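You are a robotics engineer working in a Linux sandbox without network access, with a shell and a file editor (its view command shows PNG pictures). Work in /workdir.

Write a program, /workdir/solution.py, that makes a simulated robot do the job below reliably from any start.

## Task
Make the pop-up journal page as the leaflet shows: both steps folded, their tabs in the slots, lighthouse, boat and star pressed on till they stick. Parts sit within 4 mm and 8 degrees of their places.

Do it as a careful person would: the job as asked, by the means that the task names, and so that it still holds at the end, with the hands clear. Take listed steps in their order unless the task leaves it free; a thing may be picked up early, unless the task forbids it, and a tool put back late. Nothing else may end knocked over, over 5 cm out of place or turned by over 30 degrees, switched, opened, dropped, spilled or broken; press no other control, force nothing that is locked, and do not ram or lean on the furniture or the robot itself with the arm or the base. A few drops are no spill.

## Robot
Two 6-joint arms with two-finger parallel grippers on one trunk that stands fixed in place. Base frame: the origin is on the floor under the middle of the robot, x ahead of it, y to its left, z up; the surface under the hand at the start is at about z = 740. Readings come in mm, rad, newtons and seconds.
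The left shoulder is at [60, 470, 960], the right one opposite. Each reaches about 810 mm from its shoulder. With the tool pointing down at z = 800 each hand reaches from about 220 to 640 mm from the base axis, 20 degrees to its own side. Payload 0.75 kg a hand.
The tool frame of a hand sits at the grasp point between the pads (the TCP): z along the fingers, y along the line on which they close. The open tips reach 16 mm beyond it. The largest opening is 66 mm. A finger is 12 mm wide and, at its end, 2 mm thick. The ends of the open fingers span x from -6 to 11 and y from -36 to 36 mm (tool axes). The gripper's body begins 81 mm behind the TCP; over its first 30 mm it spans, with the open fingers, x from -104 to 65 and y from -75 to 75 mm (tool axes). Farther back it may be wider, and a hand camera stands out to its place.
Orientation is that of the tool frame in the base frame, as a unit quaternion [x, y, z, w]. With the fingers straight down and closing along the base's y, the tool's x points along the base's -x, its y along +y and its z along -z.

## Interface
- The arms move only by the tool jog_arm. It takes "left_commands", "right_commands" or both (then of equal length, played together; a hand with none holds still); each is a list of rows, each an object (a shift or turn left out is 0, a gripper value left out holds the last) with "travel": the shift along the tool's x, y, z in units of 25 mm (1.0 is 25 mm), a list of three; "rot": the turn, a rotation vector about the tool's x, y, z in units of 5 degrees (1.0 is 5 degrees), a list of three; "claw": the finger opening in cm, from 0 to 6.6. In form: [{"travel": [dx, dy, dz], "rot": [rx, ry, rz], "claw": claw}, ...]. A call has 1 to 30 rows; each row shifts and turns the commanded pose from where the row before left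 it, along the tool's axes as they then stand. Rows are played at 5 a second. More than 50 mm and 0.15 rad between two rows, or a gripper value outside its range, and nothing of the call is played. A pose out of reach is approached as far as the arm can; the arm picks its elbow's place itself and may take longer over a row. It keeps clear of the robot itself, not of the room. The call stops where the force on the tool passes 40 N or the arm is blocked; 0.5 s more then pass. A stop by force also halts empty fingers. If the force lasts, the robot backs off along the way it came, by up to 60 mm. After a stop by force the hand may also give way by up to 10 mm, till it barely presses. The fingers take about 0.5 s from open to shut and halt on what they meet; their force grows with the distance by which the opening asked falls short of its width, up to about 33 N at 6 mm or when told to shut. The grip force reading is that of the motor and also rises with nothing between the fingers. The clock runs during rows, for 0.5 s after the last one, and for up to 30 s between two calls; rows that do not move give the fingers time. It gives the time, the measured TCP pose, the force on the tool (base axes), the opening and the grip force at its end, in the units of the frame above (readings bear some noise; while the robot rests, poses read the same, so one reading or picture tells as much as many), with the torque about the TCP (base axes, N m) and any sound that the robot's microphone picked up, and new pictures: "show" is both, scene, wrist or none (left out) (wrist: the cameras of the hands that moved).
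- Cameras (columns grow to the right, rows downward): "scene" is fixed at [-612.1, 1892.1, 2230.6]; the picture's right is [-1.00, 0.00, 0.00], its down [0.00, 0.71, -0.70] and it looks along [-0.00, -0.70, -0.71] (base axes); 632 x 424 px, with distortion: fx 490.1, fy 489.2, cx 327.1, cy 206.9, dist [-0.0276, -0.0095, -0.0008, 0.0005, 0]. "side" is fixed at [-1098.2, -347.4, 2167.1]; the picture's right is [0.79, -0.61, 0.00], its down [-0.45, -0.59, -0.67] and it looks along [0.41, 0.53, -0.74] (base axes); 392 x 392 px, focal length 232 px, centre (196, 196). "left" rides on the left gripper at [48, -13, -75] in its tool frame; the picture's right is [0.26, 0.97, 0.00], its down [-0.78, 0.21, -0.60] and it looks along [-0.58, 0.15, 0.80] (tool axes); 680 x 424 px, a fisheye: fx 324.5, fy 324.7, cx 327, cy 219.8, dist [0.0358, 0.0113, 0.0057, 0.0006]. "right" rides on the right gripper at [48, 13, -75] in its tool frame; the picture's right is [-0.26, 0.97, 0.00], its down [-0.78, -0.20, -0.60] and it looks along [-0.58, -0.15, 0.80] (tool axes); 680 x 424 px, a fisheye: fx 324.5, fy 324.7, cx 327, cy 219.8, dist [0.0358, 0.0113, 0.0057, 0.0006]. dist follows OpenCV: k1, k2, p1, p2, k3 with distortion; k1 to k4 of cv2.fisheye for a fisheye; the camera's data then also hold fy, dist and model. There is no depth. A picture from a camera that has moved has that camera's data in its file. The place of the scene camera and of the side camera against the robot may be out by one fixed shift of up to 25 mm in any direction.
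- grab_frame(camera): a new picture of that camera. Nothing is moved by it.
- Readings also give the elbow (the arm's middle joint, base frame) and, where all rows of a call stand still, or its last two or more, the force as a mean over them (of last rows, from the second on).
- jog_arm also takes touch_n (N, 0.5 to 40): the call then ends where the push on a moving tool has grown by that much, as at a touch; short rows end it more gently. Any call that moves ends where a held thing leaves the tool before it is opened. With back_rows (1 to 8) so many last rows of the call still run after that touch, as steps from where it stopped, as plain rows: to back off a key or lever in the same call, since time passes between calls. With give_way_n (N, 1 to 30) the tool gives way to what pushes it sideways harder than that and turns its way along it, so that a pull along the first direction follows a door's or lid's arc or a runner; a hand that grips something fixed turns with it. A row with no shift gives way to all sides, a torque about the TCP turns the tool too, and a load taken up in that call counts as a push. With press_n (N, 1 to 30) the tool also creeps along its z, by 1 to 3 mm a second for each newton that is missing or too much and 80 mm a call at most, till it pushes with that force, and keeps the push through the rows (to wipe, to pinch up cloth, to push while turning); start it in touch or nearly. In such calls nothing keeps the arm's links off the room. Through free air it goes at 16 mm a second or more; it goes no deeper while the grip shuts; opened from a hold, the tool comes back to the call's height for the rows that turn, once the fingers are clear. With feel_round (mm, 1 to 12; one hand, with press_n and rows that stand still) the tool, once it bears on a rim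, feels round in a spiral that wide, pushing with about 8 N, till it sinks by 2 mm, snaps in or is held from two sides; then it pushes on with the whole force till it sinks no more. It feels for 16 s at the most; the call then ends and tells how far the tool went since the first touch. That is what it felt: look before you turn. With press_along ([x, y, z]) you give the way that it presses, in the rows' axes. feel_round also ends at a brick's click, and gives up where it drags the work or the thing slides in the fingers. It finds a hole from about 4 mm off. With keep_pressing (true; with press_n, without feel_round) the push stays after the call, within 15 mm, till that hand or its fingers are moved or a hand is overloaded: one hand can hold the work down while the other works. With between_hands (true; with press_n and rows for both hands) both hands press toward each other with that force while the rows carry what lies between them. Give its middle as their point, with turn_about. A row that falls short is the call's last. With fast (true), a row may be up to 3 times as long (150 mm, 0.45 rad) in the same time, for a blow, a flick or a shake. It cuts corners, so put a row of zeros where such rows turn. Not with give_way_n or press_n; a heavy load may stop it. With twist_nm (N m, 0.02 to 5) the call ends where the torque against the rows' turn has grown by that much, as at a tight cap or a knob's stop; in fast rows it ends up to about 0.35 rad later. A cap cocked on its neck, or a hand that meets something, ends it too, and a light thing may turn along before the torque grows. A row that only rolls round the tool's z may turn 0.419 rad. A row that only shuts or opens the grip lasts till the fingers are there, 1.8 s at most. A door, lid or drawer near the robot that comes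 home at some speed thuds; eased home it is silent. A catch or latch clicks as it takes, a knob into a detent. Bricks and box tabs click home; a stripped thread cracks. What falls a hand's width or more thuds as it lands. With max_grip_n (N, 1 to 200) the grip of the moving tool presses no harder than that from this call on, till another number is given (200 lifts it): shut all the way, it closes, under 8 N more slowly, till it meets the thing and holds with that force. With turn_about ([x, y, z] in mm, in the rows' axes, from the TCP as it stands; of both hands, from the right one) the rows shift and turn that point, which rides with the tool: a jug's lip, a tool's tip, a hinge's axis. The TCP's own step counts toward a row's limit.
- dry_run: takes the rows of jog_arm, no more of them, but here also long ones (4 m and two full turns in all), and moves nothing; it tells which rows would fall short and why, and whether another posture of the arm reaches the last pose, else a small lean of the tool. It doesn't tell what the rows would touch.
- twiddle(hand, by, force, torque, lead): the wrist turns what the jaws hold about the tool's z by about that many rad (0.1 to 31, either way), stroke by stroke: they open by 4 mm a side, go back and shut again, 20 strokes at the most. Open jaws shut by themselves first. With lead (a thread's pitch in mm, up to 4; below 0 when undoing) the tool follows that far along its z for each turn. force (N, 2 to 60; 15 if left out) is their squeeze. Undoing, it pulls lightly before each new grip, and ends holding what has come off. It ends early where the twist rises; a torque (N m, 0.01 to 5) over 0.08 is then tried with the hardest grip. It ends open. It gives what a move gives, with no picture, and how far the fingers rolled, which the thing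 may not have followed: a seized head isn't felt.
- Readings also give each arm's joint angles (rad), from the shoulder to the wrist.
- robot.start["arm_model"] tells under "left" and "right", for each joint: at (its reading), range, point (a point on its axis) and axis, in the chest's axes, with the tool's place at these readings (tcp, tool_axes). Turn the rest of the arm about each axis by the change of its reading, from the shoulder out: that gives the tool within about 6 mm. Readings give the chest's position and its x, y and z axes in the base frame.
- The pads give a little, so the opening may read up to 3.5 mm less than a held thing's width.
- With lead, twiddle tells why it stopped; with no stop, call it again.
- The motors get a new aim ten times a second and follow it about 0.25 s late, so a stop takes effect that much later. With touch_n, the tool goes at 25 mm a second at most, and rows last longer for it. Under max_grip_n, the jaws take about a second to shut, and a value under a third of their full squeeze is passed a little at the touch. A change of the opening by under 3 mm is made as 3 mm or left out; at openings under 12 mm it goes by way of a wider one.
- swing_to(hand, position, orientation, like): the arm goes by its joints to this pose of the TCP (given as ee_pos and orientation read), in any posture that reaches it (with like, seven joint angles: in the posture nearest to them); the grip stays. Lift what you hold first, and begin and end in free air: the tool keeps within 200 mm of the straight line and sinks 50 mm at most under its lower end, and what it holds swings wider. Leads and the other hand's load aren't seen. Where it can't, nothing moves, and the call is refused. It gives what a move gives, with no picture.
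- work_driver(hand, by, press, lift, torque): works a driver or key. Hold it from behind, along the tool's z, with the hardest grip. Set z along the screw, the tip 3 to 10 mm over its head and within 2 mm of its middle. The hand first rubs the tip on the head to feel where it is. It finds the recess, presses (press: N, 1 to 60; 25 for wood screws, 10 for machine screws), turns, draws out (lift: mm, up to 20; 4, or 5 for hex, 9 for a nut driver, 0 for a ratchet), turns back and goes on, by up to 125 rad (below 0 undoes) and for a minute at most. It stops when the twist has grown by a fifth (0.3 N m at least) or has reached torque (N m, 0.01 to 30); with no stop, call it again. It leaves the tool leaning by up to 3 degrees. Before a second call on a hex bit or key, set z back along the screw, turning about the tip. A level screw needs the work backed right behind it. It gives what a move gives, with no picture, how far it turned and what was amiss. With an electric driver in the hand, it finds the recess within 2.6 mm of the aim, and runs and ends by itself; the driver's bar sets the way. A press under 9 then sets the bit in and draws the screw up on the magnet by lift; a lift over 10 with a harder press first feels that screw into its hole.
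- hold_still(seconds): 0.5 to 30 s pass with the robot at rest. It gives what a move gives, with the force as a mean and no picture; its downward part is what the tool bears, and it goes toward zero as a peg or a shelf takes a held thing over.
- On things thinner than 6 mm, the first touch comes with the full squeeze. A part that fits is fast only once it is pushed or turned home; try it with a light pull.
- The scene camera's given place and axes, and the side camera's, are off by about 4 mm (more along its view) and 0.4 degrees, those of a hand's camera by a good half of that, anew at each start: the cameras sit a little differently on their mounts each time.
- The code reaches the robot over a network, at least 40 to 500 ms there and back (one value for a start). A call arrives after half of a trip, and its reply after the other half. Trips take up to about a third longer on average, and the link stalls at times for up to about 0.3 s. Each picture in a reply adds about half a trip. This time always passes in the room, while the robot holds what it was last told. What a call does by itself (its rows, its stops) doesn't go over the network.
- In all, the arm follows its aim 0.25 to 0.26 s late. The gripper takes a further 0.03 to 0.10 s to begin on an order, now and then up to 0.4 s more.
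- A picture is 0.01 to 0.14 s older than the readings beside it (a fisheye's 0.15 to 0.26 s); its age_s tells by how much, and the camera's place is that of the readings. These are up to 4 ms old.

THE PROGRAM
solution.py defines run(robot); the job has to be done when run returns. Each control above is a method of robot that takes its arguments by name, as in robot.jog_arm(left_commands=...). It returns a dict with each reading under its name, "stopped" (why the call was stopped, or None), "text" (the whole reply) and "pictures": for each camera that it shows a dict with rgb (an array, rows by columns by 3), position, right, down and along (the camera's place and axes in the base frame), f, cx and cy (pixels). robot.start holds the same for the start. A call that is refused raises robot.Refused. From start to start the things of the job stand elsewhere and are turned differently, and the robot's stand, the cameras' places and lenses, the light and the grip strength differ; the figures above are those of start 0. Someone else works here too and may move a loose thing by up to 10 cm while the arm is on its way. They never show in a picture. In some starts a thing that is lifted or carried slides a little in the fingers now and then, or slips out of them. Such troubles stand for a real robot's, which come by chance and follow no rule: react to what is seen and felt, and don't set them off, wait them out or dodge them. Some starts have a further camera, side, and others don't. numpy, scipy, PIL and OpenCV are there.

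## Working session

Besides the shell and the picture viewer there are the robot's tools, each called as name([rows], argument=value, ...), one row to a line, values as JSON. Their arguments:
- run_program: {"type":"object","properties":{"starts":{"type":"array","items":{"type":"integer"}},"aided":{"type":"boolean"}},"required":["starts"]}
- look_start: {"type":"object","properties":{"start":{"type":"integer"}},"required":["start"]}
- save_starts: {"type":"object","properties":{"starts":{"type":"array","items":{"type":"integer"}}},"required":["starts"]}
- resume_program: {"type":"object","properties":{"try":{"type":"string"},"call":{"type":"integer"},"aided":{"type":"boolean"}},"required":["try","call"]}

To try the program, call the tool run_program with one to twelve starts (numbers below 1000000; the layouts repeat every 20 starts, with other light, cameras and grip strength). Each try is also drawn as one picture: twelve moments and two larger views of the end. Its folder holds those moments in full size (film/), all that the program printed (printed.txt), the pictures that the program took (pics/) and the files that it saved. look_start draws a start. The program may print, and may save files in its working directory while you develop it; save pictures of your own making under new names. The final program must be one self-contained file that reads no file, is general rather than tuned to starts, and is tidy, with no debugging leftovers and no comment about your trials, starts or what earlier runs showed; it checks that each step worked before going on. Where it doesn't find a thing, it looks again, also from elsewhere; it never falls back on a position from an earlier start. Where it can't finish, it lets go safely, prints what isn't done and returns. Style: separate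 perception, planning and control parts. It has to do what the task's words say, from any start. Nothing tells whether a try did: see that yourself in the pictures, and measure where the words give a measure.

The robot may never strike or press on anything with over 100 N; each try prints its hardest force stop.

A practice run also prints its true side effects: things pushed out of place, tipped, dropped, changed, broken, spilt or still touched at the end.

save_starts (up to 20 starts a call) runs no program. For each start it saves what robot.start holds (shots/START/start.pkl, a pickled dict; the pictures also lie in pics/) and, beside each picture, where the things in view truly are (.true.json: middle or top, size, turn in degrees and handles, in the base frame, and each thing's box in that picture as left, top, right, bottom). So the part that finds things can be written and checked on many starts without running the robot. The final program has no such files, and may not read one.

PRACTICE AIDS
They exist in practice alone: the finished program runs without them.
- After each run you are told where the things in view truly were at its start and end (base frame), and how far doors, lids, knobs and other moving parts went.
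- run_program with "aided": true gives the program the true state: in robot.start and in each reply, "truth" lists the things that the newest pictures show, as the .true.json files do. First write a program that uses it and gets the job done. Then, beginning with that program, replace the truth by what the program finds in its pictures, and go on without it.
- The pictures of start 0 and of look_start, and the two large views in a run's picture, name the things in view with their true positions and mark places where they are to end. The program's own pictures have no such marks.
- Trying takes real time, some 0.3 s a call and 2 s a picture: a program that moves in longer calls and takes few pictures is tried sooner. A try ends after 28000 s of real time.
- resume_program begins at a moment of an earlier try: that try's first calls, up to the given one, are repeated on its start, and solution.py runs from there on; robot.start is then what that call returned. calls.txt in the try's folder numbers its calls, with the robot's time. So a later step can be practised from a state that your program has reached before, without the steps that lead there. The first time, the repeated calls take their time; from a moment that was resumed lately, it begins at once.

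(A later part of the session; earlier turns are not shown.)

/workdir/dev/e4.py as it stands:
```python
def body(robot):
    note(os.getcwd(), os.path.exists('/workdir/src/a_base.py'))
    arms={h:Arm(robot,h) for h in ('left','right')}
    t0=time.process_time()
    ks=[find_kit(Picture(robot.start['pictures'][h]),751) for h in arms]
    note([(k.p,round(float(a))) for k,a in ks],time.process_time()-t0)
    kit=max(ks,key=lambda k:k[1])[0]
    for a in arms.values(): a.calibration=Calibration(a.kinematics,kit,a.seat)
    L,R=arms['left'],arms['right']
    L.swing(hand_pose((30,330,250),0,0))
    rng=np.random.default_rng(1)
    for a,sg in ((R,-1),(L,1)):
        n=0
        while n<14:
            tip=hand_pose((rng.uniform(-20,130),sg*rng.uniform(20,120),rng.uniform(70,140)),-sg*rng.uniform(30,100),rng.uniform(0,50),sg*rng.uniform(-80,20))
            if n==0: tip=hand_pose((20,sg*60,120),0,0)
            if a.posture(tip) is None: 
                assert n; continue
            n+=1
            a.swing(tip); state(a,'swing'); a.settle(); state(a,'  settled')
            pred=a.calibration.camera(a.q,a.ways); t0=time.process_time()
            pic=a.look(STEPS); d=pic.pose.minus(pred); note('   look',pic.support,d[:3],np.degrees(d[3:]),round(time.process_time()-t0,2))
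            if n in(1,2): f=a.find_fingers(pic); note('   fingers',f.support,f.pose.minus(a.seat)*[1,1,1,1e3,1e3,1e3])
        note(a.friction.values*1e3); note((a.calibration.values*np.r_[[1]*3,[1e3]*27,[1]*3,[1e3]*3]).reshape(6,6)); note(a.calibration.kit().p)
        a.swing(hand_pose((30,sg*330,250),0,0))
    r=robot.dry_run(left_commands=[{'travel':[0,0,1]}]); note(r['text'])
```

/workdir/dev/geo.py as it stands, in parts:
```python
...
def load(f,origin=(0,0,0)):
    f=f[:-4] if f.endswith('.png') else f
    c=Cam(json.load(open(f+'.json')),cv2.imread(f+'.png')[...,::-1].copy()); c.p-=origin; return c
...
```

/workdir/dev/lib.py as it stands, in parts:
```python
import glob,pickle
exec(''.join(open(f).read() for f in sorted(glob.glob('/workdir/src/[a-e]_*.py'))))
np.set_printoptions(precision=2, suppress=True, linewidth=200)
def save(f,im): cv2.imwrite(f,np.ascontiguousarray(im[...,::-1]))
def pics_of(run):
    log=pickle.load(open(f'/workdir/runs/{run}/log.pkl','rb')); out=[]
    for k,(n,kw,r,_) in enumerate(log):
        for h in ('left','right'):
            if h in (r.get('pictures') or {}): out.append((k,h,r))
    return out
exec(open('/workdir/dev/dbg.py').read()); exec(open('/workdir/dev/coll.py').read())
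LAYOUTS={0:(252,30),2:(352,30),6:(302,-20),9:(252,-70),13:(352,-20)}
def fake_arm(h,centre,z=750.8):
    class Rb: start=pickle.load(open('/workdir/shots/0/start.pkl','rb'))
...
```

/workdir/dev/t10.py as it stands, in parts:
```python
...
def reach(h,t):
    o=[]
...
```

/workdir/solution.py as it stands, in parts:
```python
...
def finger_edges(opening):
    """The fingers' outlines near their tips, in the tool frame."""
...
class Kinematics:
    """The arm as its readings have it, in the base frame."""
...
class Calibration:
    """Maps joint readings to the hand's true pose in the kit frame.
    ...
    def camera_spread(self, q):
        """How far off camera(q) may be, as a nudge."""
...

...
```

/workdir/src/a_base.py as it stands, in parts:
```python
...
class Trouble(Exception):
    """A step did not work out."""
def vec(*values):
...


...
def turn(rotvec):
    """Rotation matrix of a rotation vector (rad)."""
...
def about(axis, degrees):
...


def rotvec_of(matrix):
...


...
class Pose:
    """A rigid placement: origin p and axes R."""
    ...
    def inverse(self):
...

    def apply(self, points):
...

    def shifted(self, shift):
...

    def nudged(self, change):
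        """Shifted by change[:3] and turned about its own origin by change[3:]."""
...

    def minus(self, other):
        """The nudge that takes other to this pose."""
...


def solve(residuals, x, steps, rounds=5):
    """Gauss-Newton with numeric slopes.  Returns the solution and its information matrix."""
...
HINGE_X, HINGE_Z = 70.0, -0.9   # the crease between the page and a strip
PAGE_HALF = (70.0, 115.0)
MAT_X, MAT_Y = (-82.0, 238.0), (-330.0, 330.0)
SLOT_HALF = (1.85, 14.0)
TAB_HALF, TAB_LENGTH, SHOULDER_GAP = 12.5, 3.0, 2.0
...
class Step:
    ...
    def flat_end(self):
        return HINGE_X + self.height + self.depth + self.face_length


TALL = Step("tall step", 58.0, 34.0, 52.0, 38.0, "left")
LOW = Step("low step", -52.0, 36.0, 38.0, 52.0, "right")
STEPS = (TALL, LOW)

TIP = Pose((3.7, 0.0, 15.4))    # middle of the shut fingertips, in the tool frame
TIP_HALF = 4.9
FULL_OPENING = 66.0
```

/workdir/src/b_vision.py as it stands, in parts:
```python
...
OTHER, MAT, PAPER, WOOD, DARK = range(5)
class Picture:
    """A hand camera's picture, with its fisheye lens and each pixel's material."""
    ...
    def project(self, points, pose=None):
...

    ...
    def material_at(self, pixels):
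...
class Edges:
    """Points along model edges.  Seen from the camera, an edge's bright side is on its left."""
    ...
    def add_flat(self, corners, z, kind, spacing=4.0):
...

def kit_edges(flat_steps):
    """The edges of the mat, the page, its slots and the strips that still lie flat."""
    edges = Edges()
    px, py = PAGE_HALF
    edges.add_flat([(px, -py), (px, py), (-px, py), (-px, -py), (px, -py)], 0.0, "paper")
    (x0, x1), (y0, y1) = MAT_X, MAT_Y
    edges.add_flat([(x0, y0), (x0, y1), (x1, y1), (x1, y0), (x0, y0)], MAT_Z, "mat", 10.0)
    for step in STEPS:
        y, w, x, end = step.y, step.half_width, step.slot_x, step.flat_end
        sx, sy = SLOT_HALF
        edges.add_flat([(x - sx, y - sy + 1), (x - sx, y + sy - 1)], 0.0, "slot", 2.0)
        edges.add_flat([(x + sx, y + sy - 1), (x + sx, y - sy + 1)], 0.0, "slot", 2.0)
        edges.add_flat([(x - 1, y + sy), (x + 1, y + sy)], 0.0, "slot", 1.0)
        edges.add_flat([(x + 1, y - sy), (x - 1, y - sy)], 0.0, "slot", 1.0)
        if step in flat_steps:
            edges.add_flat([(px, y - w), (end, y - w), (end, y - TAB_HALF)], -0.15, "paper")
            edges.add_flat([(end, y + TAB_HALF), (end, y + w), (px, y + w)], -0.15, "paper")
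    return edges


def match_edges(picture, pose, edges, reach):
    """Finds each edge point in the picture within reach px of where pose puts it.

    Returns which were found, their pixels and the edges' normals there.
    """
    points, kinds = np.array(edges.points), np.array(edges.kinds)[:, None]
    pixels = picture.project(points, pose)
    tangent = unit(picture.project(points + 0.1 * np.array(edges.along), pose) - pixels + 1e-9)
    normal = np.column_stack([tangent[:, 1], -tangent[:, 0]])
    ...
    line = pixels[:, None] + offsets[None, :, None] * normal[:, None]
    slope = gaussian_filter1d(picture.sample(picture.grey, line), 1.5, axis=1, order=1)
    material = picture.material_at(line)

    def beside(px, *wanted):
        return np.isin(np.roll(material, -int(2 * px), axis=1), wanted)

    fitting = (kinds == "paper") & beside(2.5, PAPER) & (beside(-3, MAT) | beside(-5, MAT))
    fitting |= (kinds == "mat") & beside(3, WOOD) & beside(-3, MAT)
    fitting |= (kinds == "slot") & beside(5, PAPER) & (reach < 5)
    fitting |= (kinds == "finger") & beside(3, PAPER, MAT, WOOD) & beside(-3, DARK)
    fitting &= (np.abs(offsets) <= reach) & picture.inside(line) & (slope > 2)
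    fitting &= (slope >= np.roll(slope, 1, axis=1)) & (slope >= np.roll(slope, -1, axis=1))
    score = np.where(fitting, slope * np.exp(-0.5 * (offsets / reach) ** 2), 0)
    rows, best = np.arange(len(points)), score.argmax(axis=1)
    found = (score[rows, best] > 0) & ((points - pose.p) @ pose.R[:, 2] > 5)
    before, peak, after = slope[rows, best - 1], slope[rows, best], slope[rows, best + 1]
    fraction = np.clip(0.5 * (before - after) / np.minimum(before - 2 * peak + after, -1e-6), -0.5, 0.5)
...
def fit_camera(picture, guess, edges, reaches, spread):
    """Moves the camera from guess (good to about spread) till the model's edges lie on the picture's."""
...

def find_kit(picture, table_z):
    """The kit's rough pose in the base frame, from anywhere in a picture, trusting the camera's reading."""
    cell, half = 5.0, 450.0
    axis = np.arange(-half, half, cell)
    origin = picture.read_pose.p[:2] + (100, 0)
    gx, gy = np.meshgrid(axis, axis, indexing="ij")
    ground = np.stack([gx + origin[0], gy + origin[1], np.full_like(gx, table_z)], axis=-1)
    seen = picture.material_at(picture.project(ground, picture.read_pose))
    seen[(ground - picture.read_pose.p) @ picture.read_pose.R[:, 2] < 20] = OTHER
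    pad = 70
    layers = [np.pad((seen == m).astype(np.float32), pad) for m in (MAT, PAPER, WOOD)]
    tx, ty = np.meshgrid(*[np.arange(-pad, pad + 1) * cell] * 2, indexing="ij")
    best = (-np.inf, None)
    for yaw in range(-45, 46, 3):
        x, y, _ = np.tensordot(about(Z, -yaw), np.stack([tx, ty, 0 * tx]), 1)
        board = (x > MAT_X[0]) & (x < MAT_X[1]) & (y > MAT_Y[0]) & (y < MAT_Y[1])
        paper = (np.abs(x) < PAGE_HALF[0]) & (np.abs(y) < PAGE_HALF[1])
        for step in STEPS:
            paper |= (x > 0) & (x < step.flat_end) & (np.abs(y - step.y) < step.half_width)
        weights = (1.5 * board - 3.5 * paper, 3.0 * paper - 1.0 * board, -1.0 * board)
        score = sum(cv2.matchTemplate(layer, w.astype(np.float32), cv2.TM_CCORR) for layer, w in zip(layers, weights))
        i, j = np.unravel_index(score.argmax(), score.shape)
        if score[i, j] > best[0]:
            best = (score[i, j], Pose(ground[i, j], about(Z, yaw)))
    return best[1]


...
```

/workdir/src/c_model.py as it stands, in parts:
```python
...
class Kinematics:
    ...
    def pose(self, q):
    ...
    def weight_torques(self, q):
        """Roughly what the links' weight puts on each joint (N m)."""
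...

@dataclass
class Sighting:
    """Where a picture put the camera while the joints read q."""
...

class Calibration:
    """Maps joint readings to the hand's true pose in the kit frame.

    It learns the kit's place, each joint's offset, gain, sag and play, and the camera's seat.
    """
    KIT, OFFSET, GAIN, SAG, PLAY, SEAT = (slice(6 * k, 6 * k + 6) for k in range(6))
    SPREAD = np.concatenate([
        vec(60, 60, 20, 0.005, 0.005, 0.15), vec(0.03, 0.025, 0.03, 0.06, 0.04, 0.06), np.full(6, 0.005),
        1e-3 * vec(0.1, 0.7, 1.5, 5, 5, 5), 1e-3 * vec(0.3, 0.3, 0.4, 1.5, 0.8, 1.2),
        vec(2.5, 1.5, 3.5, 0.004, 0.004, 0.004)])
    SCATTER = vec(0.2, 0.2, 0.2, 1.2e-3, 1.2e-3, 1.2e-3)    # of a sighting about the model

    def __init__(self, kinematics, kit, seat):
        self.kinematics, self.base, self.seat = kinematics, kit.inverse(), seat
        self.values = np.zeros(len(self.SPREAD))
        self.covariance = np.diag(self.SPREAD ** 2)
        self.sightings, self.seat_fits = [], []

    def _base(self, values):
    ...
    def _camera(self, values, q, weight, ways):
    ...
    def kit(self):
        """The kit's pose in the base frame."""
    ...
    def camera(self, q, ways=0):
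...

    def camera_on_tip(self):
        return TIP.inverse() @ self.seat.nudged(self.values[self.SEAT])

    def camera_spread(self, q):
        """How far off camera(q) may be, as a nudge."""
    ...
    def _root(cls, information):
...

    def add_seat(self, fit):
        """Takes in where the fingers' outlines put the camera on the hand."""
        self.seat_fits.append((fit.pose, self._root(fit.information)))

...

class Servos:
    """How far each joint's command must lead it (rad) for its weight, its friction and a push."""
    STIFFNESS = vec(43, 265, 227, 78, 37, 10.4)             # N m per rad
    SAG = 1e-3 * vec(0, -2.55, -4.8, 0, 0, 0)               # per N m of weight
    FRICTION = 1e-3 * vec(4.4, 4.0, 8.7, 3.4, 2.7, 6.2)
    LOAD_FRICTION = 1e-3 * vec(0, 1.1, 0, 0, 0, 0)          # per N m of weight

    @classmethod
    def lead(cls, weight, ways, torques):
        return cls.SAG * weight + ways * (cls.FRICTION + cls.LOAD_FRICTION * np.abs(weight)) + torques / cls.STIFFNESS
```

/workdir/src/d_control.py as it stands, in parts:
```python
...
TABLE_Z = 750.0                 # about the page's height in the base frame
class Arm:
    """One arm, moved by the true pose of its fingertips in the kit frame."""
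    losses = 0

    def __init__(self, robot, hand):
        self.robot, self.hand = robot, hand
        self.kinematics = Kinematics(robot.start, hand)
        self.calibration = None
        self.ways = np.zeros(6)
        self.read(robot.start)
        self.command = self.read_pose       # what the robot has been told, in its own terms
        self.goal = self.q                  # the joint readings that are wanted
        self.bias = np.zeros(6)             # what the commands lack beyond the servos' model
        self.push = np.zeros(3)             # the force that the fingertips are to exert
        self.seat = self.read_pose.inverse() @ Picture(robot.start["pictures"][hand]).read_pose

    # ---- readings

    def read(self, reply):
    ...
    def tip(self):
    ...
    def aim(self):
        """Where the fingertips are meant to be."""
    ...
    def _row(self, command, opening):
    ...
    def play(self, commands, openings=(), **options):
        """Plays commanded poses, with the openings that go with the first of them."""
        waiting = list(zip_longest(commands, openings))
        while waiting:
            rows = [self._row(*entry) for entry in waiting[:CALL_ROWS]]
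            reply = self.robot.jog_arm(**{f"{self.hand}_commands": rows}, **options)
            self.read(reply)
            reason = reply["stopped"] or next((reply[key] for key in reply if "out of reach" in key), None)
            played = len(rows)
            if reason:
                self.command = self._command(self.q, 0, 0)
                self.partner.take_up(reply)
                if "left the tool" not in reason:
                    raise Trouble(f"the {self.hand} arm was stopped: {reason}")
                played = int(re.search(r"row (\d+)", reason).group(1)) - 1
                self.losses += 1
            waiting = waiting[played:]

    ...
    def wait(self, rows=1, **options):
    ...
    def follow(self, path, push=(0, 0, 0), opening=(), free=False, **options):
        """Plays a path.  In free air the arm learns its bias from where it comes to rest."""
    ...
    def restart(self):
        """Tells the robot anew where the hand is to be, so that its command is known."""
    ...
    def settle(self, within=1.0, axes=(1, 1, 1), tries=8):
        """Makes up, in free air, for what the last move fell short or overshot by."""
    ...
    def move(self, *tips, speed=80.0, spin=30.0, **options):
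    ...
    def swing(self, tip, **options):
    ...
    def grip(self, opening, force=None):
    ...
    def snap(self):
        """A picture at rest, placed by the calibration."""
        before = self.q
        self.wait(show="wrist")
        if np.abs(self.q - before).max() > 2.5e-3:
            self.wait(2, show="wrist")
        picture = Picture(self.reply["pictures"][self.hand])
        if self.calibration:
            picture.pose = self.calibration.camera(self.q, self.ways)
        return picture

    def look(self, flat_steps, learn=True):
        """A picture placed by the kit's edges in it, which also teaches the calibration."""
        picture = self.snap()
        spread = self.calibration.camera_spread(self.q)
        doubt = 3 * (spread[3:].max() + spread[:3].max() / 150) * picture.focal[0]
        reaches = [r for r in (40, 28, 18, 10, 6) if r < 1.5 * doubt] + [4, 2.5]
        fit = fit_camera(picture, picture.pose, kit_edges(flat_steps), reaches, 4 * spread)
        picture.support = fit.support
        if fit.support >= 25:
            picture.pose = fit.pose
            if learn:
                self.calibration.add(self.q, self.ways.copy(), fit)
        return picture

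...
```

```bash
cd /workdir && mkdir -p old && cp -r src old/src1 && python3 - <<'EOF'
import re
p='src/c_model.py'; s=open(p).read()
a=s.index('@dataclass\nclass Sighting'); b=s.index('class Calibration:')
s=s[:a]+s[b:]
s=s.replace('''        self.sightings, self.seat_fits = [], []
''','')
s=s.replace('''    It learns the kit's place, each joint's offset, gain, sag and play, and the camera's seat.
''','''    A Kalman filter learns the page's place, each joint's offset, gain, sag and play, and the camera's seat.
''')
a=s.index('    def add_seat(self, fit):'); b=s.index('class Servos:')
s=s[:a]+'''    def _learn(self, predict, fit):
        mean, prior, root = self.values, np.linalg.cholesky(np.linalg.inv(self.covariance)).T, self._root(fit.information)
        self.values, information = solve(
            lambda values: np.concatenate([prior @ (values - mean), root @ predict(values).minus(fit.pose)]),
            mean, self.SPREAD * 1e-3)
        self.covariance = np.linalg.inv(information)

    def camera_seat(self):
        return self.seat.nudged(self.values[self.SEAT])

    def add_seat(self, fit):
        """Takes in where the fingers' outlines put the camera on the hand."""
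        self._learn(lambda values: self.seat.nudged(values[self.SEAT]), fit)

    def add(self, q, ways, fit):
        """Takes in where the page's edges put the camera."""
        weight = self.kinematics.weight_torques(q)
        self._learn(lambda values: self._camera(values, q, weight, ways), fit)

    def loosen(self, shift):
        """Allows for the page having slid by about this much."""
        self.covariance[[0, 1, 5], [0, 1, 5]] += vec(shift, shift, shift / 150) ** 2

    def move_kit(self, kit):
        """The page has been found at another pose, given in the kit frame so far."""
        place = Pose(self.values[0:3], turn(self.values[3:6]))
        self.base = place.inverse() @ kit.inverse() @ place @ self.base


'''+s[b:]
s=s.replace('''    def camera_on_tip(self):
        return TIP.inverse() @ self.seat.nudged(self.values[self.SEAT])

''','')
open(p,'w').write(s)

p='src/b_vision.py'; s=open(p).read()
a=s.index('def kit_edges'); b=s.index('def match_edges')
s=s[:a]+'''def kit_edges(flat_steps):
    """The edges of the page, and the slots and strips of the steps that still lie flat."""
    edges = Edges()
    px, py = PAGE_HALF
    roots = [step.y + side * step.half_width for step in (LOW, TALL) for side in (-1, 1)]
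    edges.add_flat([(px, roots[3]), (px, py), (-px, py), (-px, -py), (px, -py), (px, roots[0])], 0.0, "paper", 3.0)
    edges.add_flat([(px, roots[1]), (px, roots[2])], 0.0, "paper", 3.0)
    for step in flat_steps:
        y, w, x, end = step.y, step.half_width, step.slot_x, step.flat_end
        sx, sy = SLOT_HALF
        edges.add_flat([(x - sx, y - sy + 1), (x - sx, y + sy - 1)], 0.0, "slot", 2.0)
        edges.add_flat([(x + sx, y + sy - 1), (x + sx, y - sy + 1)], 0.0, "slot", 2.0)
        edges.add_flat([(x - 1, y + sy), (x + 1, y + sy)], 0.0, "slot", 1.0)
        edges.add_flat([(x + 1, y - sy), (x - 1, y - sy)], 0.0, "slot", 1.0)
        edges.add_flat([(px, y - w), (end, y - w), (end, y - TAB_HALF)], -0.15, "paper")
        edges.add_flat([(end, y + TAB_HALF), (end, y + w), (px, y + w)], -0.15, "paper")
    return edges


'''+s[b:]
s=s.replace('''    fitting |= (kinds == "mat") & beside(3, WOOD) & beside(-3, MAT)
''','')
a=s.index('def find_kit'); 
s=s[:a]+'''def find_kit(picture, flat_steps):
    """The page's rough pose in the frame that the picture is placed in, searched for all over the plane z = 0."""
    cell, half, pad = 5.0, 450.0, 56
    gx, gy = np.meshgrid(*[np.arange(-half, half, cell)] * 2, indexing="ij")
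    ground = np.stack([gx + picture.pose.p[0], gy + picture.pose.p[1], 0 * gx], axis=-1)
    seen = picture.material_at(picture.project(ground))
    seen[(ground - picture.pose.p) @ picture.pose.R[:, 2] < 20] = OTHER
    on_mat, on_paper = (np.pad((seen == m).astype(np.float32), pad) for m in (MAT, PAPER))
    tx, ty = np.meshgrid(*[np.arange(-pad, pad + 1) * cell] * 2, indexing="ij")
    best = (-np.inf, None)
    for yaw in range(-45, 46, 3):
        x, y, _ = np.tensordot(about(Z, -yaw), np.stack([tx, ty, 0 * tx]), 1)
        paper = (np.abs(x) < PAGE_HALF[0]) & (np.abs(y) < PAGE_HALF[1])
        for step in flat_steps:
            paper |= (x > 0) & (x < step.flat_end) & (np.abs(y - step.y) < step.half_width)
        rim = (cv2.dilate(paper.astype(np.uint8), np.ones((11, 11))) > 0) & ~paper
        score = (cv2.matchTemplate(on_mat, (2.0 * rim - 2.0 * paper).astype(np.float32), cv2.TM_CCORR)
                 + cv2.matchTemplate(on_paper, (1.0 * paper - 2.0 * rim).astype(np.float32), cv2.TM_CCORR))
        i, j = np.unravel_index(score.argmax(), score.shape)
        if score[i, j] > best[0]:
            best = (score[i, j], Pose(ground[i, j], about(Z, yaw)))
    return best[1]


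def locate(picture, flat_steps):
    """Places a picture against the page without any earlier knowledge of where the page lies."""
    return fit_camera(picture, find_kit(picture, flat_steps).inverse() @ picture.pose, kit_edges(flat_steps),
                      (40, 28, 18, 10, 6, 4, 2.5), vec(20, 20, 15, 0.08, 0.08, 0.08))
'''
open(p,'w').write(s)
EOF
cat > dev/t11.py <<'EOF'
exec(open('/workdir/dev/lib.py').read())
import json
for s in range(20):
    st=pickle.load(open(f'/workdir/shots/{s}/start.pkl','rb')); out=[]
    T={}
    for f in glob.glob(f'/workdir/shots/{s}/pics/*.true.json'):
        t=json.load(open(f))
        for x in (t if isinstance(t,list) else t['things']): T[x['name']]=x
    c=T['pop-up page']['centre']
    for h in ('left','right'):
        p=Picture(st['pictures'][h]); p.pose=p.read_pose.shifted((0,0,-TABLE_Z)); f=locate(p,STEPS)
        k=p.read_pose@f.pose.inverse(); out.append((f.support,(k.p-c).round(),np.degrees(rotvec_of(k.R)).round()))
    print(s,*out[0],'|',*out[1])
EOF
python3 dev/t11.py
```

```text
0 100 [-7.  0.  0.] [-1. -0. -1.] | 206 [ 7. -1. -1.] [-1. -3.  5.]
1 100 [-14.  11. -18.] [-1.  1. -4.] | 213 [-7.  4. 10.] [-1.  2. -3.]
2 176 [ -5. -20.   8.] [-5.  2.  1.] | 200 [ 10. -30. -12.] [-5. -1.  0.]
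3 156 [-13.  10. -12.] [-0. -0. -2.] | 168 [-10.  10.   7.] [2. 1. 2.]
4 101 [-2.  0. -1.] [-1.  1. -0.] | 172 [ 2. 19.  5.] [ 2. -1. -3.]
5 150 [-16.  20. -16.] [ 1. -0. -4.] | 227 [ 24. -19.  -7.] [-4. -3. -2.]
6 180 [  6. -18.   5.] [-3. -1.  1.] | 190 [-13.  26.  12.] [ 4.  3. -4.]
7 205 [-27.  -3.   2.] [-2.  1. -5.] | 300 [-6.  5.  3.] [ 1.  1. -1.]
8 91 [-8.  8. -4.] [ 1.  0. -1.] | 183 [-15.  10.   8.] [2. 1. 3.]
9 174 [ 4.  1. -1.] [-0.  0.  1.] | 164 [  3. -16.  -6.] [-2. -2.  2.]
10 95 [ 23. -17.  -5.] [-2. -2.  2.] | 209 [ 9. -6. -0.] [-2. -1. -3.]
11 173 [ 22.   1. -18.] [-2. -3.  0.] | 192 [-12.  -2.  -3.] [ 0.  2. -0.]
12 175 [12.  5. -5.] [ 2. -1.  2.] | 222 [-0.  6.  0.] [-0. -0. -2.]
13 137 [-13. -27.  11.] [-7.  3. -1.] | 184 [-16.   0.  10.] [1. 3. 2.]
14 1 [281. -95.  32.] [-4. -2. -6.] | 151 [-16.  13.   9.] [4. 3. 0.]
15 150 [  1.  22. -21.] [ 3. -2. -2.] | 199 [ -6. -11.   6.] [-2.  2. -3.]
16 179 [-2. -5.  4.] [-1. -2. -2.] | 233 [ 0.  6. -4.] [1. 1. 1.]
17 164 [ 20.  51. -47.] [ 3. -5. -4.] | 174 [-10.  -7.   5.] [-1.  1.  3.]
18 92 [-24.   1.  -2.] [-4.  1. -7.] | 258 [-13.  -0.   5.] [-1.  1.  8.]
19 165 [ 0. -4.  0.] [-2.  0.  0.] | 194 [  8. -15.  -6.] [-2. -1. -1.]
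```

```bash
cd /workdir && python3 - <<'EOF'
p='src/d_control.py'; s=open(p).read()
s=s.replace('''    losses = 0

    def __init__(self, robot, hand):
        self.robot, self.hand = robot, hand
        self.kinematics = Kinematics(robot.start, hand)
        self.calibration = None
''','''
    def __init__(self, robot, hand, kit):
        self.robot, self.hand, self.partner = robot, hand, None
        self.side = 1.0 if hand == "left" else -1.0
        self.kinematics = Kinematics(robot.start, hand)
        self.clicks = 0
''')
s=s.replace('''        self.seat = self.read_pose.inverse() @ Picture(robot.start["pictures"][hand]).read_pose
''','''        seat = self.read_pose.inverse() @ Picture(robot.start["pictures"][hand]).read_pose
        self.calibration = Calibration(self.kinematics, kit, seat)
''')
s=s.replace('''            self.read(reply)
            reason =''','''            self.read(reply)
            self.clicks += "click" in str(reply.get("heard"))
            reason =''')
s=s.replace('''                self.losses += 1
''','')
s=s.replace('''        if self.calibration:
            picture.pose = self.calibration.camera(self.q, self.ways)
''','''        picture.pose = self.calibration.camera(self.q, self.ways)
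''')
a=s.index('    def look(self')
s=s[:a]+'''    def look(self, flat_steps, slid=3.0):
        """A picture placed by the page's edges, which renews the page's place.  None if they aren't where they were."""
        picture = self.snap()
        self.calibration.loosen(slid)
        spread = self.calibration.camera_spread(self.q)
        doubt = 3 * (spread[3:].max() + spread[:3].max() / 150) * picture.focal[0]
        reaches = [r for r in (40, 28, 18, 10, 6) if r < 1.5 * doubt] + [4, 2.5]
        return self._accept(picture, fit_camera(picture, picture.pose, kit_edges(flat_steps), reaches, 4 * spread), 35)

    def search(self, flat_steps):
        """Like look, for a page that may lie anywhere in the picture."""
        picture = self.snap()
        fit = locate(picture, flat_steps)
        if fit.support >= 80:
            found = picture.pose @ fit.pose.inverse()
            self.calibration.move_kit(Pose((*found.p[:2], 0), about(Z, math.degrees(rotvec_of(found.R)[2]))))
            self.calibration.loosen(30.0)
        return self._accept(picture, fit, 80)

    def _accept(self, picture, fit, least_support):
        if fit.support < least_support:
            return None
        self.calibration.add(self.q, self.ways, fit)
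        picture.pose = self.calibration.camera(self.q, self.ways)
        return picture

    def find_fingers(self, picture):
        fit = fit_camera(picture, self.calibration.camera_seat(), finger_edges(self.opening), (16, 10, 6, 3, 2),
                         Calibration.SPREAD[Calibration.SEAT])
        if fit.support >= 40:
            self.calibration.add_seat(fit)
'''
open(p,'w').write(s)
EOF
cat > src/d_plan.py <<'EOF'
EOF
rm src/d_plan.py; git -C /workdir status >/dev/null 2>&1; mv src/d_control.py src/e_control.py
cat > src/d_plan.py <<'EOF'


# ======================================================================================
# Planning: poses of the fingertips in the kit frame
# ======================================================================================

TRAVEL_Z = 165.0                # fingertips above this pass over everything on the board


def hand_axes(azimuth, lean, roll=0.0):
    """Tool axes of a hand whose fingers point down and, by lean, toward the azimuth (degrees)."""
    return about(Z, azimuth) @ about(Y, -lean) @ np.diag([-1.0, 1.0, -1.0]) @ about(Z, roll)


def from_side(side, lean, roll=0.0):
    """Tool axes of a hand that comes in from its own side, its fingers closing along x."""
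    return hand_axes(-90 * side, lean, roll * side)


def placed(axes, feature, point):
    """The pose that puts a feature, given from the fingertips in tool axes, on a point."""
    return Pose(vec(*point) - axes @ vec(*feature), axes)


def in_xz(degrees):
    return vec(math.cos(math.radians(degrees)), 0, math.sin(math.radians(degrees)))


def park_pose(side):
    return Pose((30, 330 * side, 250), hand_axes(0, 0))


def survey_poses(side):
    """Views from which a hand looks for the page."""
    return [Pose((x, y * side, 200), hand_axes(0, 0)) for x, y in ((60, 20), (60, 130), (170, 20), (60, -70))]


def calibration_poses(side):
    return [Pose((20, 60 * side, 120), hand_axes(0, 0)), Pose((100, 90 * side, 100), from_side(side, 30)),
            Pose((170, 80 * side, 60), from_side(side, 35, -20))]


def hold_pose(step):
    """Where the other hand holds the page down while a step is folded."""
    return placed(from_side(-step.side, 35), (TIP_HALF, 0, 0), (-4, step.y - 114 * step.side, 0))


def flick_pose(step, x, z):
    """The corner of the open hand's far finger at the strip's end, beside the tab."""
    return placed(from_side(step.side, 36, -20), (TIP_HALF, step.side * FULL_OPENING / 2, 0),
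                  (x, step.y + step.side * (step.half_width - 10), z))


def raising_poses(step, folds):
    """The far finger leads the strip's end through these shapes."""
    ends = [step.corners(shape)[3] for shape in folds]
    return [flick_pose(step, end[0] + 0.3, end[2] - 6) for end in ends]


def pinch_pose(step, folds, back_off=0.0):
    """The fingertips on the face panel, coming over its free end."""
    heading = sum(folds)
    point = step.corners(folds)[2] + (step.face_length - 18 + back_off) * in_xz(heading) + (0, 12 * step.side, 0)
    return Pose(point, about(Y, 90 - heading) @ from_side(step.side, 20))


def creasing_poses(step, start, end):
    start, end = vec(*start), vec(*end)
    return [pinch_pose(step, start + (end - start) * k / 12) for k in range(1, 13)]


def over_strip(step, x, z):
    return Pose((x, step.y + 8 * step.side, z), from_side(step.side, 20))


def push_over_poses(step):
    """The shut fingers push the back panel over from behind."""
    way = [(1.25, 0.48), (0.77, 0.48), (0.38, 0.73), (0.0, 0.81), (-0.35, 0.73), (-0.54, 0.6)]
    return [over_strip(step, HINGE_X + step.height * x, step.height * z) for x, z in way]


def astride(step, far_x, z, opening):
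    """The hand astride the step, its far fingertip at far_x."""
    return over_strip(step, far_x - opening / 2, z)
EOF
python3 - <<'EOF'
p='/workdir/src/a_base.py'; s=open(p).read()
s=s.replace('''        return HINGE_X + self.height + self.depth + self.face_length

''','''        return HINGE_X + self.height + self.depth + self.face_length

    def corners(self, folds):
        """The three creases and the free end on the strip's middle line, for these angles of the creases."""
        headings = np.radians(np.cumsum(folds))
        panels = vec(self.height, self.depth, self.face_length)[:, None] * np.column_stack(
            [np.cos(headings), np.zeros(3), np.sin(headings)])
        return vec(HINGE_X, self.y, HINGE_Z) + np.vstack([np.zeros(3), np.cumsum(panels, axis=0)])

''')
s=s.replace("MAT_X, MAT_Y = (-82.0, 238.0), (-330.0, 330.0)\n","")
open(p,'w').write(s)
EOF
cat > src/f_job.py <<'EOF'


# ======================================================================================
# The job
# ======================================================================================

class Job:
    def __init__(self, robot):
        self.robot = robot
        self.flat = list(STEPS)         # the steps whose strips still lie flat
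        kit = self.first_glance()
        self.arms = {side: Arm(robot, hand, kit) for side, hand in ((1, "left"), (-1, "right"))}
        for side, arm in self.arms.items():
            arm.partner = self.arms[-side]

    def first_glance(self):
        """Roughly where the page lies in the base frame, or else the middle of the hands' reach."""
        support, kit = 100, Pose((330, 0, TABLE_Z))
        for hand in ("left", "right"):
            picture = Picture(self.robot.start["pictures"][hand])
            picture.pose = picture.read_pose.shifted((0, 0, -TABLE_Z))
            fit = locate(picture, self.flat)
            if fit.support > support:
                found = picture.read_pose @ fit.pose.inverse()
                support, kit = fit.support, Pose((*found.p[:2], TABLE_Z), about(Z, math.degrees(rotvec_of(found.R)[2])))
        return kit

    # ---- getting about

    def rise(self, arm, z=TRAVEL_Z):
        here = arm.aim
        if here.p[2] < z:
            arm.move(here.shifted((0, 0, z - here.p[2])), free=True)

    def travel(self, arm, pose, z=TRAVEL_Z, **options):
        """Up, across at height z and straight down to a pose."""
        self.rise(arm, z)
        arm.swing(pose.shifted((0, 0, max(0.0, z - pose.p[2]))), **options)
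        if pose.p[2] < z:
            arm.move(pose, free=True)

    def park(self, arm):
        self.travel(arm, park_pose(arm.side), opening=FULL_OPENING)

    def survey(self, arm):
        for pose in survey_poses(arm.side):
            self.travel(arm, pose)
            picture = arm.search(self.flat)
            if picture:
                return picture
        raise Trouble("the page is not to be seen")

    def calibrate(self):
        for arm in self.arms.values():
            arm.restart()
        self.park(self.arms[1])
        for arm in (self.arms[-1], self.arms[1]):
            arm.find_fingers(self.survey(arm))
            for pose in calibration_poses(arm.side):
                arm.swing(pose)
                picture = arm.look(self.flat, slid=0.0)
                if picture:
                    arm.find_fingers(picture)
            self.park(arm)

    # ---- folding

    def hold(self, step):
        arm, pose = self.arms[-step.side], hold_pose(step)
        self.travel(arm, pose.shifted((0, 0, 70)))
        arm.look(self.flat)
        arm.move(pose.shifted((0, 0, 8)), opening=0, free=True)
        arm.settle()
        arm.move(pose, speed=15)
        arm.follow([arm.goal] * 3, push=(0, 0, -10))

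    def unhold(self, step):
        arm = self.arms[-step.side]
        arm.follow([arm.goal] * 3)
        arm.move(arm.aim.shifted((0, 0, 15)), speed=20)

    def raise_strip(self, step):
        arm, end = self.arms[step.side], step.flat_end
        self.travel(arm, flick_pose(step, end - 40, 60), opening=FULL_OPENING)
        arm.look(self.flat)
        self.flat.remove(step)
        for folds in ([(2, 4, 4), (3, 10, 10), (2, 14, 14)],
                      [(4, 5, 5), (12, 10, 7), (25, 19, 11), (43, 27, 14), (70, 24, 12), (90, 22, 10)]):
            arm.move(flick_pose(step, end + 7, 25), flick_pose(step, end + 7, 5), free=True)
            arm.settle()
            arm.move(flick_pose(step, end + 6, -1.5), speed=10, push=(0, 0, -2))
            arm.move(flick_pose(step, end - 1, -1.5), speed=10, push=(-2, 0, -1))
            poses = raising_poses(step, folds)
            arm.move(poses[0], speed=10, push=(-2, 0, 0))
            for pose in poses[1:]:
                arm.move(pose, speed=30, push=(-0.7, 0, 0))
            if len(folds) < 4:
                arm.move(arm.aim.shifted((20, 0, 0)), speed=30)
        arm.move(arm.aim.shifted((0, 0, 45)), speed=40)

    def crease(self, step):
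        arm = self.arms[step.side]
        folds = self.shape(step)
        arm.move(pinch_pose(step, folds, 50), opening=40, free=True)
        arm.move(pinch_pose(step, folds), speed=40, free=True)
        arm.grip(0)
        arm.wait(3)
        for target in ((15, 8, 120), (10, 70, 60), (10, 120, 10)):
            arm.move(*creasing_poses(step, folds, target), speed=60, spin=40)
            folds = target
        arm.grip(50)
        arm.move(pinch_pose(step, folds, 50), speed=40)

    def push_over(self, step):
        arm, poses = self.arms[step.side], push_over_poses(step)
        arm.move(poses[0].shifted((0, 0, 100)), opening=0, free=True)
        arm.move(poses[0], free=True)
        arm.move(*poses[1:], speed=30)
        arm.move(poses[-2], poses[-3], poses[-3].shifted((30, 0, 0)), speed=40)
        arm.move(poses[-3].shifted((40, 0, 70)), opening=FULL_OPENING, free=True)

    def tuck_in(self, step):
        arm, h = self.arms[step.side], step.height
        corners = step.corners(self.shape(step))
        clear = corners[1][0] + 7
        arm.move(astride(step, clear + 4, corners[3][2] + 10, FULL_OPENING), free=True)
        for x, z in ((clear, h + 15), (clear, h), (clear - 2, 0.8 * h), (HINGE_X + 9, 0.65 * h), (HINGE_X + 3, 0.54 * h),
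                     (HINGE_X + 1, 0.42 * h), (HINGE_X + 1, 0.3 * h)):
            arm.move(astride(step, x, z, FULL_OPENING), speed=20)
        shut = step.depth + 4
        openings = np.linspace(FULL_OPENING, shut, int((FULL_OPENING - shut) / 4) + 1)[1:]
        heights = np.linspace(0.3 * h, 0.6 * h, len(openings) + 2)[1:]
        arm.move(*[astride(step, HINGE_X + 0.5, z, w) for z, w in zip(heights, [*openings, shut])], speed=30,
                 opening=openings)
        arm.move(astride(step, HINGE_X + 0.5, 0.6 * h - 11, shut), speed=10)
        for k in range(1, 9):
            arm.move(astride(step, HINGE_X + 0.5 + 0.8 * k, 0.6 * h - 11 - k, shut), speed=10)
            if arm.clicks:
                break
        arm.clicks = 0
        arm.grip(FULL_OPENING)
        arm.move(arm.aim.shifted((0, 0, 90)), speed=40)
EOF
cat > dev/dbg.py <<'EOF'


import pickle, os, time, inspect, builtins
np.set_printoptions(precision=1, suppress=True, linewidth=200)
LH,BT,STAR='gummed lighthouse cutout','gummed boat cutout','gummed paper star'
class Rec:
    def __init__(s, robot): s.robot=robot; s.start=robot.start; s.Refused=robot.Refused; s.log=[]; s.n=0; s.last=robot.start
    def __getattr__(s, name):
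        def call(**kw):
            r=getattr(s.robot,name)(**kw); s.n+=1; s.last=r; return r
        return call
_out=[]; _pics=[]; CALL0=0; WATCH=[None]
def note(*a): _out.append(re.sub(r'\[ +','[',re.sub(r' +',' ',' '.join(str(x) for x in a))).replace('.0,',',').replace('.0]',']').replace('. ',' ').replace('.]',']'))
def things(r): return {t['name']:t for t in r.get('truth') or []}
def folds_of(r,step): return [things(r).get(f'pop-up page {step.name} {p}',{}).get('now') for p in ('back','top','face')]
def where():
    return next((f'{f.function}:{f.lineno-JOB_LINE}' for f in inspect.stack(0) if isinstance(f.frame.f_locals.get('self'),Job) and f.function not in('travel','rise','park')),'')
def seen(r):
    T=things(r); out=[]; pg=T.get('pop-up page')
    if pg: out.append('pg%d,%d,%d'%(*pg['centre'][:2],pg['yaw']+90))
    w=WATCH[0]
    if isinstance(w,Step):
        f=folds_of(r,w)
        if None not in f: c=w.corners(f); out+=[np.round(f).astype(int),'tab',(c[3]+3*in_xz(sum(f)))[[0,2]]]
    elif w in T and pg:
        t=T[w]; P=Pose(pg['centre'],about(Z,pg['yaw']+90)); out+=[(P.inverse().apply(t['centre'])-(0,0,.8)).round(),t['yaw']-pg['yaw'],t['tilt'],[folds_of(r,s) for s in STEPS if (s is TALL)==(w==LH) and w!=STAR] or '']
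    return out
_play=Arm.play
def play(a,commands,openings=(),**o):
    n0=a.clicks
    try: _play(a,commands,openings,**o)
    finally: note('#%d'%(a.robot.n+CALL0),where(),a.hand[0],a.tip.p.round(),'m',a.tip.p-a.aim.p,'w',a.opening,*seen(a.reply),*([a.reply['heard']] if a.reply.get('heard') else []),*(['STOP '+a.reply['stopped'][:50]] if a.reply['stopped'] else []))
Arm.play=play
_snap=Arm.snap
def snap(a):
    p=_snap(a); n=a.robot.n+CALL0; cv2.imwrite('p%03d.png'%n,p.rgb[::-1,::-1,::-1].astype(np.uint8))
    d=a.reply['pictures'][a.hand]; _pics.append(dict(n=n,where=where(),hand=a.hand,data=dict(d),truth=a.reply.get('truth'),pic=p,opening=a.opening)); return p
Arm.snap=snap
_accept=Arm._accept
def accept(a,picture,fit,least):
    before=a.calibration.kit(); r=_accept(a,picture,fit,least); d=(before.inverse()@a.calibration.kit()).minus(Pose()); e=picture.pose.minus(fit.pose)
    note('   look',fit.support,'page moved',d[:3],np.degrees(d[5:]),'fit off',e[:3],np.degrees(e[3:])); return r
Arm._accept=accept
def dump():
    open('notes.txt','w').write('\n'.join(_out)+'\n')
    for e in _pics: p=e.pop('pic'); e['pose']=(p.pose.p,p.pose.R)
    pickle.dump(_pics,open('pics.pkl','wb'))
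JOB_LINE=Job.__init__.__code__.co_firstlineno-8
def run(robot):
    robot=Rec(robot)
    try: body(robot)
    except Exception as e:
        import traceback; note(traceback.format_exc()[-900:]); print(repr(e))
    finally: dump()
def checkpoint(name,job):
    robot=job.robot
    class P(pickle.Pickler):
        def persistent_id(s,o): return 'robot' if o is robot else o.name if isinstance(o,Step) else None
        def reducer_override(s,o):
            if isinstance(o,type) and o.__name__ in globals() and globals()[o.__name__] is o and o.__module__==__name__: return (eval,('__import__("builtins")._G["%s"]'%o.__name__,))
            return NotImplemented
    with open(name+'.ck','wb') as f: P(f).dump((robot.n+CALL0,job))
    note('checkpoint',name,robot.n+CALL0)
def restore(run,name,robot):
    global CALL0
    builtins._G=globals()
    class U(pickle.Unpickler):
        def persistent_load(s,p): return {'robot':robot,TALL.name:TALL,LOW.name:LOW}[p]
    CALL0,job=U(open(f'/workdir/runs/{run}/{name}.ck','rb')).load()
    return job
def true_shape(job,step):
    for a in (job.arms[-step.side],job.arms[step.side]):
        a.snap(); f=folds_of(a.reply,step)
        if None not in f: return f
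    raise Trouble('no truth')
def stages(job,names):
    for n in names:
        f,*k=n.split('_AT_') if '_AT_' in n else n.split('.')
        arg=[{'tall':TALL,'low':LOW}[x] for x in k]
        if arg: WATCH[0]=arg[0]
        getattr(job,f)(*arg); checkpoint(n,job)
EOF
cat > dev/mk.sh <<'EOF'
#!/bin/bash
cd /workdir; cat src/[a-f]_*.py dev/dbg.py dev/$1 > solution.py; python3 -m py_compile solution.py
EOF
cat > dev/n.sh <<'EOF'
#!/bin/bash
d=$(ls -d /workdir/runs/*/ | tail -1); [ -n "$1" ] && d=$(ls -d /workdir/runs/$1* | head -1)
cat $d/notes.txt
EOF
cat > dev/g1.py <<'EOF'
Job.shape=true_shape
def body(robot):
    job=Job(robot)
    stages(job,['calibrate']+[f+'.'+s for s in('tall','low') for f in('hold','raise_strip','crease','push_over','tuck_in','unhold')])
EOF
sed -i 's/\[a-e\]_/[a-f]_/' dev/lib.py; dev/mk.sh g1.py
```

```text
(no output)
```

run_program(starts=[0], aided=true)

```text
start 0: the program ran to its end; ended at 57 s after 28 calls; force stops 0; side effects: none; picture: runs/030_start0/film.png
truly, at the start (base frame, mm): gummed lighthouse cutout middle [302.0, 250.0, 796.0], turned -90.0 degrees; gummed boat cutout middle [300.0, -190.0, 783.0], turned -90.0 degrees; gummed paper star middle [400.0, 250.0, 779.0], turned -90.0 degrees; pop-up page low step back middle [341.0, -22.0, 750.0], turned to 0.1 degrees (shut 90.0, open 0.0); pop-up page middle [252.0, 30.0, 750.0], turned -90.0 degrees; pop-up page low step top middle [386.0, -22.0, 750.0], turned to 0.0 degrees (shut 90.0, open 0.0); pop-up project board middle [330.0, 30.0, 759.0], turned -90.0 degrees; pop-up page tall step back middle [348.0, 88.0, 750.0], turned to 0.1 degrees (shut 90.0, open 0.0); pop-up page low step face middle [431.0, -22.0, 750.0], turned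 to 0.0 degrees (shut 90.0, open 0.0); pop-up page tall step top middle [393.0, 88.0, 750.0], turned to 0.0 degrees (shut 90.0, open 0.0); pop-up page tall step face middle [438.0, 88.0, 750.0], turned to 0.0 degrees (shut 90.0, open 0.0); cotton cloth middle [498.0, 569.0, 759.0], its own corners [[570.0, 681.0, 755.0], [473.0, 645.0, 741.0], [364.0, 637.0, 741.0], [544.0, 463.0, 741.0]], 31% lying open; pop-up leaflet middle [613.0, 28.0, 873.0], turned -90.0 degrees
truly, at the end (base frame, mm): gummed lighthouse cutout middle [302.0, 250.0, 796.0], turned -90.0 degrees; gummed boat cutout middle [300.0, -190.0, 783.0], turned -90.0 degrees; gummed paper star middle [400.0, 250.0, 779.0], turned -90.0 degrees; pop-up page middle [252.0, 30.0, 750.0], turned -90.0 degrees; pop-up page low step back middle [341.0, -22.0, 750.0], turned to 0.1 degrees (shut 90.0, open 0.0); pop-up project board middle [330.0, 30.0, 759.0], turned -90.0 degrees; pop-up page low step top middle [386.0, -22.0, 750.0], turned to 0.0 degrees (shut 90.0, open 0.0); pop-up page tall step back middle [348.0, 88.0, 750.0], turned to 0.1 degrees (shut 90.0, open 0.0); pop-up page low step face middle [431.0, -22.0, 750.0], turned to 0.0 degrees (shut 90.0, open 0.0); pop-up page tall step top middle [393.0, 88.0, 750.0], turned to 0.0 degrees (shut 90.0, open 0.0); pop-up page tall step face middle [438.0, 88.0, 750.0], turned to 0.0 degrees (shut 90.0, open 0.0); pop-up leaflet middle [613.0, 28.0, 873.0], turned -90.0 degrees; cotton cloth middle [498.0, 569.0, 759.0], its own corners [[570.0, 681.0, 755.0], [473.0, 645.0, 741.0], [364.0, 637.0, 741.0], [544.0, 463.0, 741.0]], 31% lying open
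truly, parts that move: pop-up page low step back turns from 90 (shut) to 0 (open) degrees: 0.1 at the start, 0.1 to 0.1 on the way, 0.1 at the end; pop-up page low step top turns from 90 (shut) to 0 (open) degrees: 0 at the start, 0 to 0 on the way, 0 at the end; pop-up page tall step back turns from 90 (shut) to 0 (open) degrees: 0.1 at the start, 0.1 to 0.1 on the way, 0.1 at the end; pop-up page low step face turns from 90 (shut) to 0 (open) degrees: 0 at the start, 0 to 0 on the way, 0 at the end; pop-up page tall step top turns from 90 (shut) to 0 (open) degrees: 0 at the start, 0 to 0 on the way, 0 at the end; pop-up page tall step face turns from 90 (shut) to 0 (open) degrees: 0 at the start, 0 to 0 on the way, 0 at the end
Trouble("the right arm was stopped: row 4 (row 4: the arm would meet the robot's body; short by 12.0 mm and 0.017 rad)")
```

```bash
cd /workdir && dev/n.sh | head -150
```

```text
#3 calibrate:56 l [32 329 250] m [2.3 -0.5 0.4] w 66.0 pg252,30,0
#4 survey:47 r [62 -21 204] m [1.7 -0.7 3.8] w 66.0 pg252,30,0
#5 survey:48 r [62 -21 204] m [1.8 -0.6 3.8] w 66.0 pg252,30,0
 look 232 page moved [-18.9 8.1 -0.8] [0.2] fit off [-0 0 -0] [-0 -0 -0]
#6 calibrate:60 r [20 -57 122] m [0.4 3.2 2.2] w 66.0 pg252,30,0
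#7 calibrate:61 r [20 -57 122] m [0.3 3.1 2.2] w 66.0 pg252,30,0
 look 247 page moved [2.9 5.2 0.5] [-4.5] fit off [-0.1 -0 -0 ] [0 -0 -0]
#8 calibrate:60 r [101 -90 99] m [0.6 0.1 -0.8] w 66.0 pg252,30,0
#9 calibrate:61 r [101 -90 99] m [0.6 -0 -0.8] w 66.0 pg252,30,0
 look 260 page moved [-4.7 -0.2 3.5] [0.5] fit off [0 -0.1 -0 ] [0 0 0]
#10 calibrate:60 r [171 -82 57] m [1 -1.6 -2.8] w 66.0 pg252,30,0
#11 calibrate:61 r [171 -81 57] m [1.2 -1.5 -2.7] w 66.0 pg252,30,0
 look 211 page moved [1.9 -1.6 0.6] [-0.3] fit off [0.1 0 -0.2] [0 -0 0]
#12 calibrate:64 r [170 -80 163] m [-0.4 0.3 -1.7] w 66.0 pg252,30,0
#13 calibrate:64 r [32 -328 254] m [1.6 2 3.9] w 66.0 pg252,30,0
#14 survey:47 l [58 18 202] m [-2.5 -1.7 2 ] w 66.0 pg252,30,0
#15 survey:48 l [58 18 202] m [-2.5 -1.8 2 ] w 66.0 pg252,30,0
 look 225 page moved [-0.6 0.5 1.5] [0] fit off [-0 -0 0] [0 -0 0]
#16 calibrate:60 l [21 59 120] m [1.4 -1 0.3] w 66.0 pg252,30,0
#17 calibrate:61 l [21 59 120] m [1.3 -0.9 0.4] w 66.0 pg252,30,0
 look 251 page moved [0.4 -1.2 0.5] [1.1] fit off [-0 0 -0] [-0 -0 0]
#18 calibrate:60 l [103 91 100] m [2.5 1.5 -0.3] w 66.0 pg252,30,0
#19 calibrate:61 l [102 92 100] m [2.4 1.5 -0.3] w 66.0 pg252,30,0
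 look 260 page moved [0.4 3.3 1.9] [0.4] fit off [-0 0.1 -0 ] [-0 0 -0]
#20 calibrate:60 l [172 80 61] m [1.6 0.1 0.7] w 66.0 pg252,30,0
#21 calibrate:61 l [172 80 61] m [1.9 0 0.8] w 66.0 pg252,30,0
 look 210 page moved [0.3 -0.1 -0.3] [-0] fit off [0 -0 -0.1] [-0.1 -0 -0 ]
#22 calibrate:64 l [171 82 163] m [1.6 1.5 -1.8] w 66.0 pg252,30,0
#23 calibrate:64 l [29 331 249] m [-1.3 0.5 -0.8] w 66.0 pg252,30,0
checkpoint calibrate 23
#24 hold:70 r [-6 -51 165] m [-1.9 1.3 -0.3] w 66.0 pg252,30,0 [0 0 0] tab [213 -0.7]
#25 hold:70 r [-4 -55 72] m [-0.1 -2.5 -1.1] w 66.0 pg252,30,0 [0 0 0] tab [213 -0.7]
#26 hold:71 r [-4 -55 71] m [-0.1 -3.1 -1.5] w 66.0 pg252,30,0 [0 0 0] tab [213 -0.7]
#27 hold:71 r [-4 -55 71] m [-0.1 -3.3 -1.6] w 66.0 pg252,30,0 [0 0 0] tab [213 -0.7]
 look 270 page moved [3.2 -1.2 -2.5] [-0.6] fit off [0 -0 -0.1] [0 -0 0]
#28 hold:72 r [-2 -53 25] m [1.6 -0.6 14.5] w 0.0 pg252,30,0 [0 0 0] tab [213 -0.7]
~~~~~~~~~~~~~~^^^^^^
 File "solution.py", line 916, in hold
 arm.move(pose.shifted((0, 0, 8)), opening=0, free=True)
 ~~~~~~~~^^^^^^^^^^^^^^^^^^^^^^^^^^^^^^^^^^^^^^^^^^^^^^^
 File "solution.py", line 790, in move
 self.follow(self.line(tips, speed, spin), **options)
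 ~~~~~~~~~~~^^^^^^^^^^^^^^^^^^^^^^^^^^^^^^^^^^^^^^^^^
 File "solution.py", line 769, in follow
 self.play(commands + commands[-1:], np.atleast_1d(opening).tolist(), **options)
 ~~~~~~~~~^^^^^^^^^^^^^^^^^^^^^^^^^^^^^^^^^^^^^^^^^^^^^^^^^^^^^^^^^^^^^^^^^^^^^^
 File "solution.py", line 1017, in play
 try: _play(a,commands,openings,**o)
 ~~~~~^^^^^^^^^^^^^^^^^^^^^^^^^
 File "solution.py", line 752, in play
 raise Trouble(f"the {self.hand} arm was stopped: {reason}")
<run_path>.Trouble: the right arm was stopped: row 4 (row 4: the arm would meet the robot's body; short by 12.0 mm and 0.017 rad)
```

```bash
cd /workdir && cat > dev/g2.py <<'EOF'
def body(robot):
    a=Arm(robot,'left',Pose((0,0,TABLE_Z))); b=Arm(robot,'right',Pose((0,0,TABLE_Z))); a.partner,b.partner=b,a
    a.restart(); b.restart(); b.swing(Pose((300,-400,250),hand_axes(0,0)))
    out=[]
    def probe(R,y,z):
        keep=a.command
        rows=[a._row(Pose((x,y,z+TABLE_Z),R)@TIP.inverse(),None) for x in np.arange(290,170,-4.)]
        a.command=keep
        r=robot.dry_run(left_commands=rows); m=re.search(r'row (\d+): ([^;]*); short by ([\d.]+)',r['text'])
        if not m: return '<174'
        x=290-4*(int(m.group(1))-1)+float(m.group(3)); out.append((R,y,z,x,m.group(2)))
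        return '%d%s'%(x,'' if 'body' in m.group(2) else '?')
    for name,R in [('s0',from_side(1,0)),('s10',from_side(1,10)),('s20',from_side(1,20)),('s35',from_side(1,35)),('s45',from_side(1,45)),('az-70,35',hand_axes(-70,35)),('az-110,35',hand_axes(-110,35)),('az0',hand_axes(0,0)),('az0,-15',hand_axes(0,-15)),
        ('star43',hand_axes(-90,47,-90)),('star43,105',hand_axes(-105,47,-90)),('star65,105',hand_axes(-105,25,-90)),('star90,105',hand_axes(-105,0,-90)),('flick',from_side(1,36,-20)),('pinch140',about(Y,-50)@from_side(1,20))]:
        a.swing(Pose((330,100,80),R))
        note(name,*['z%d:'%z+','.join(probe(R,y,z) for y in(-10,45,100,150)) for z in((0,25,60) if name[0]!='p' else (50,))])
    pickle.dump(out,open('probe.pkl','wb'))
Arm.play=_play
EOF
dev/mk.sh g2.py
```

```text
(no output)
```

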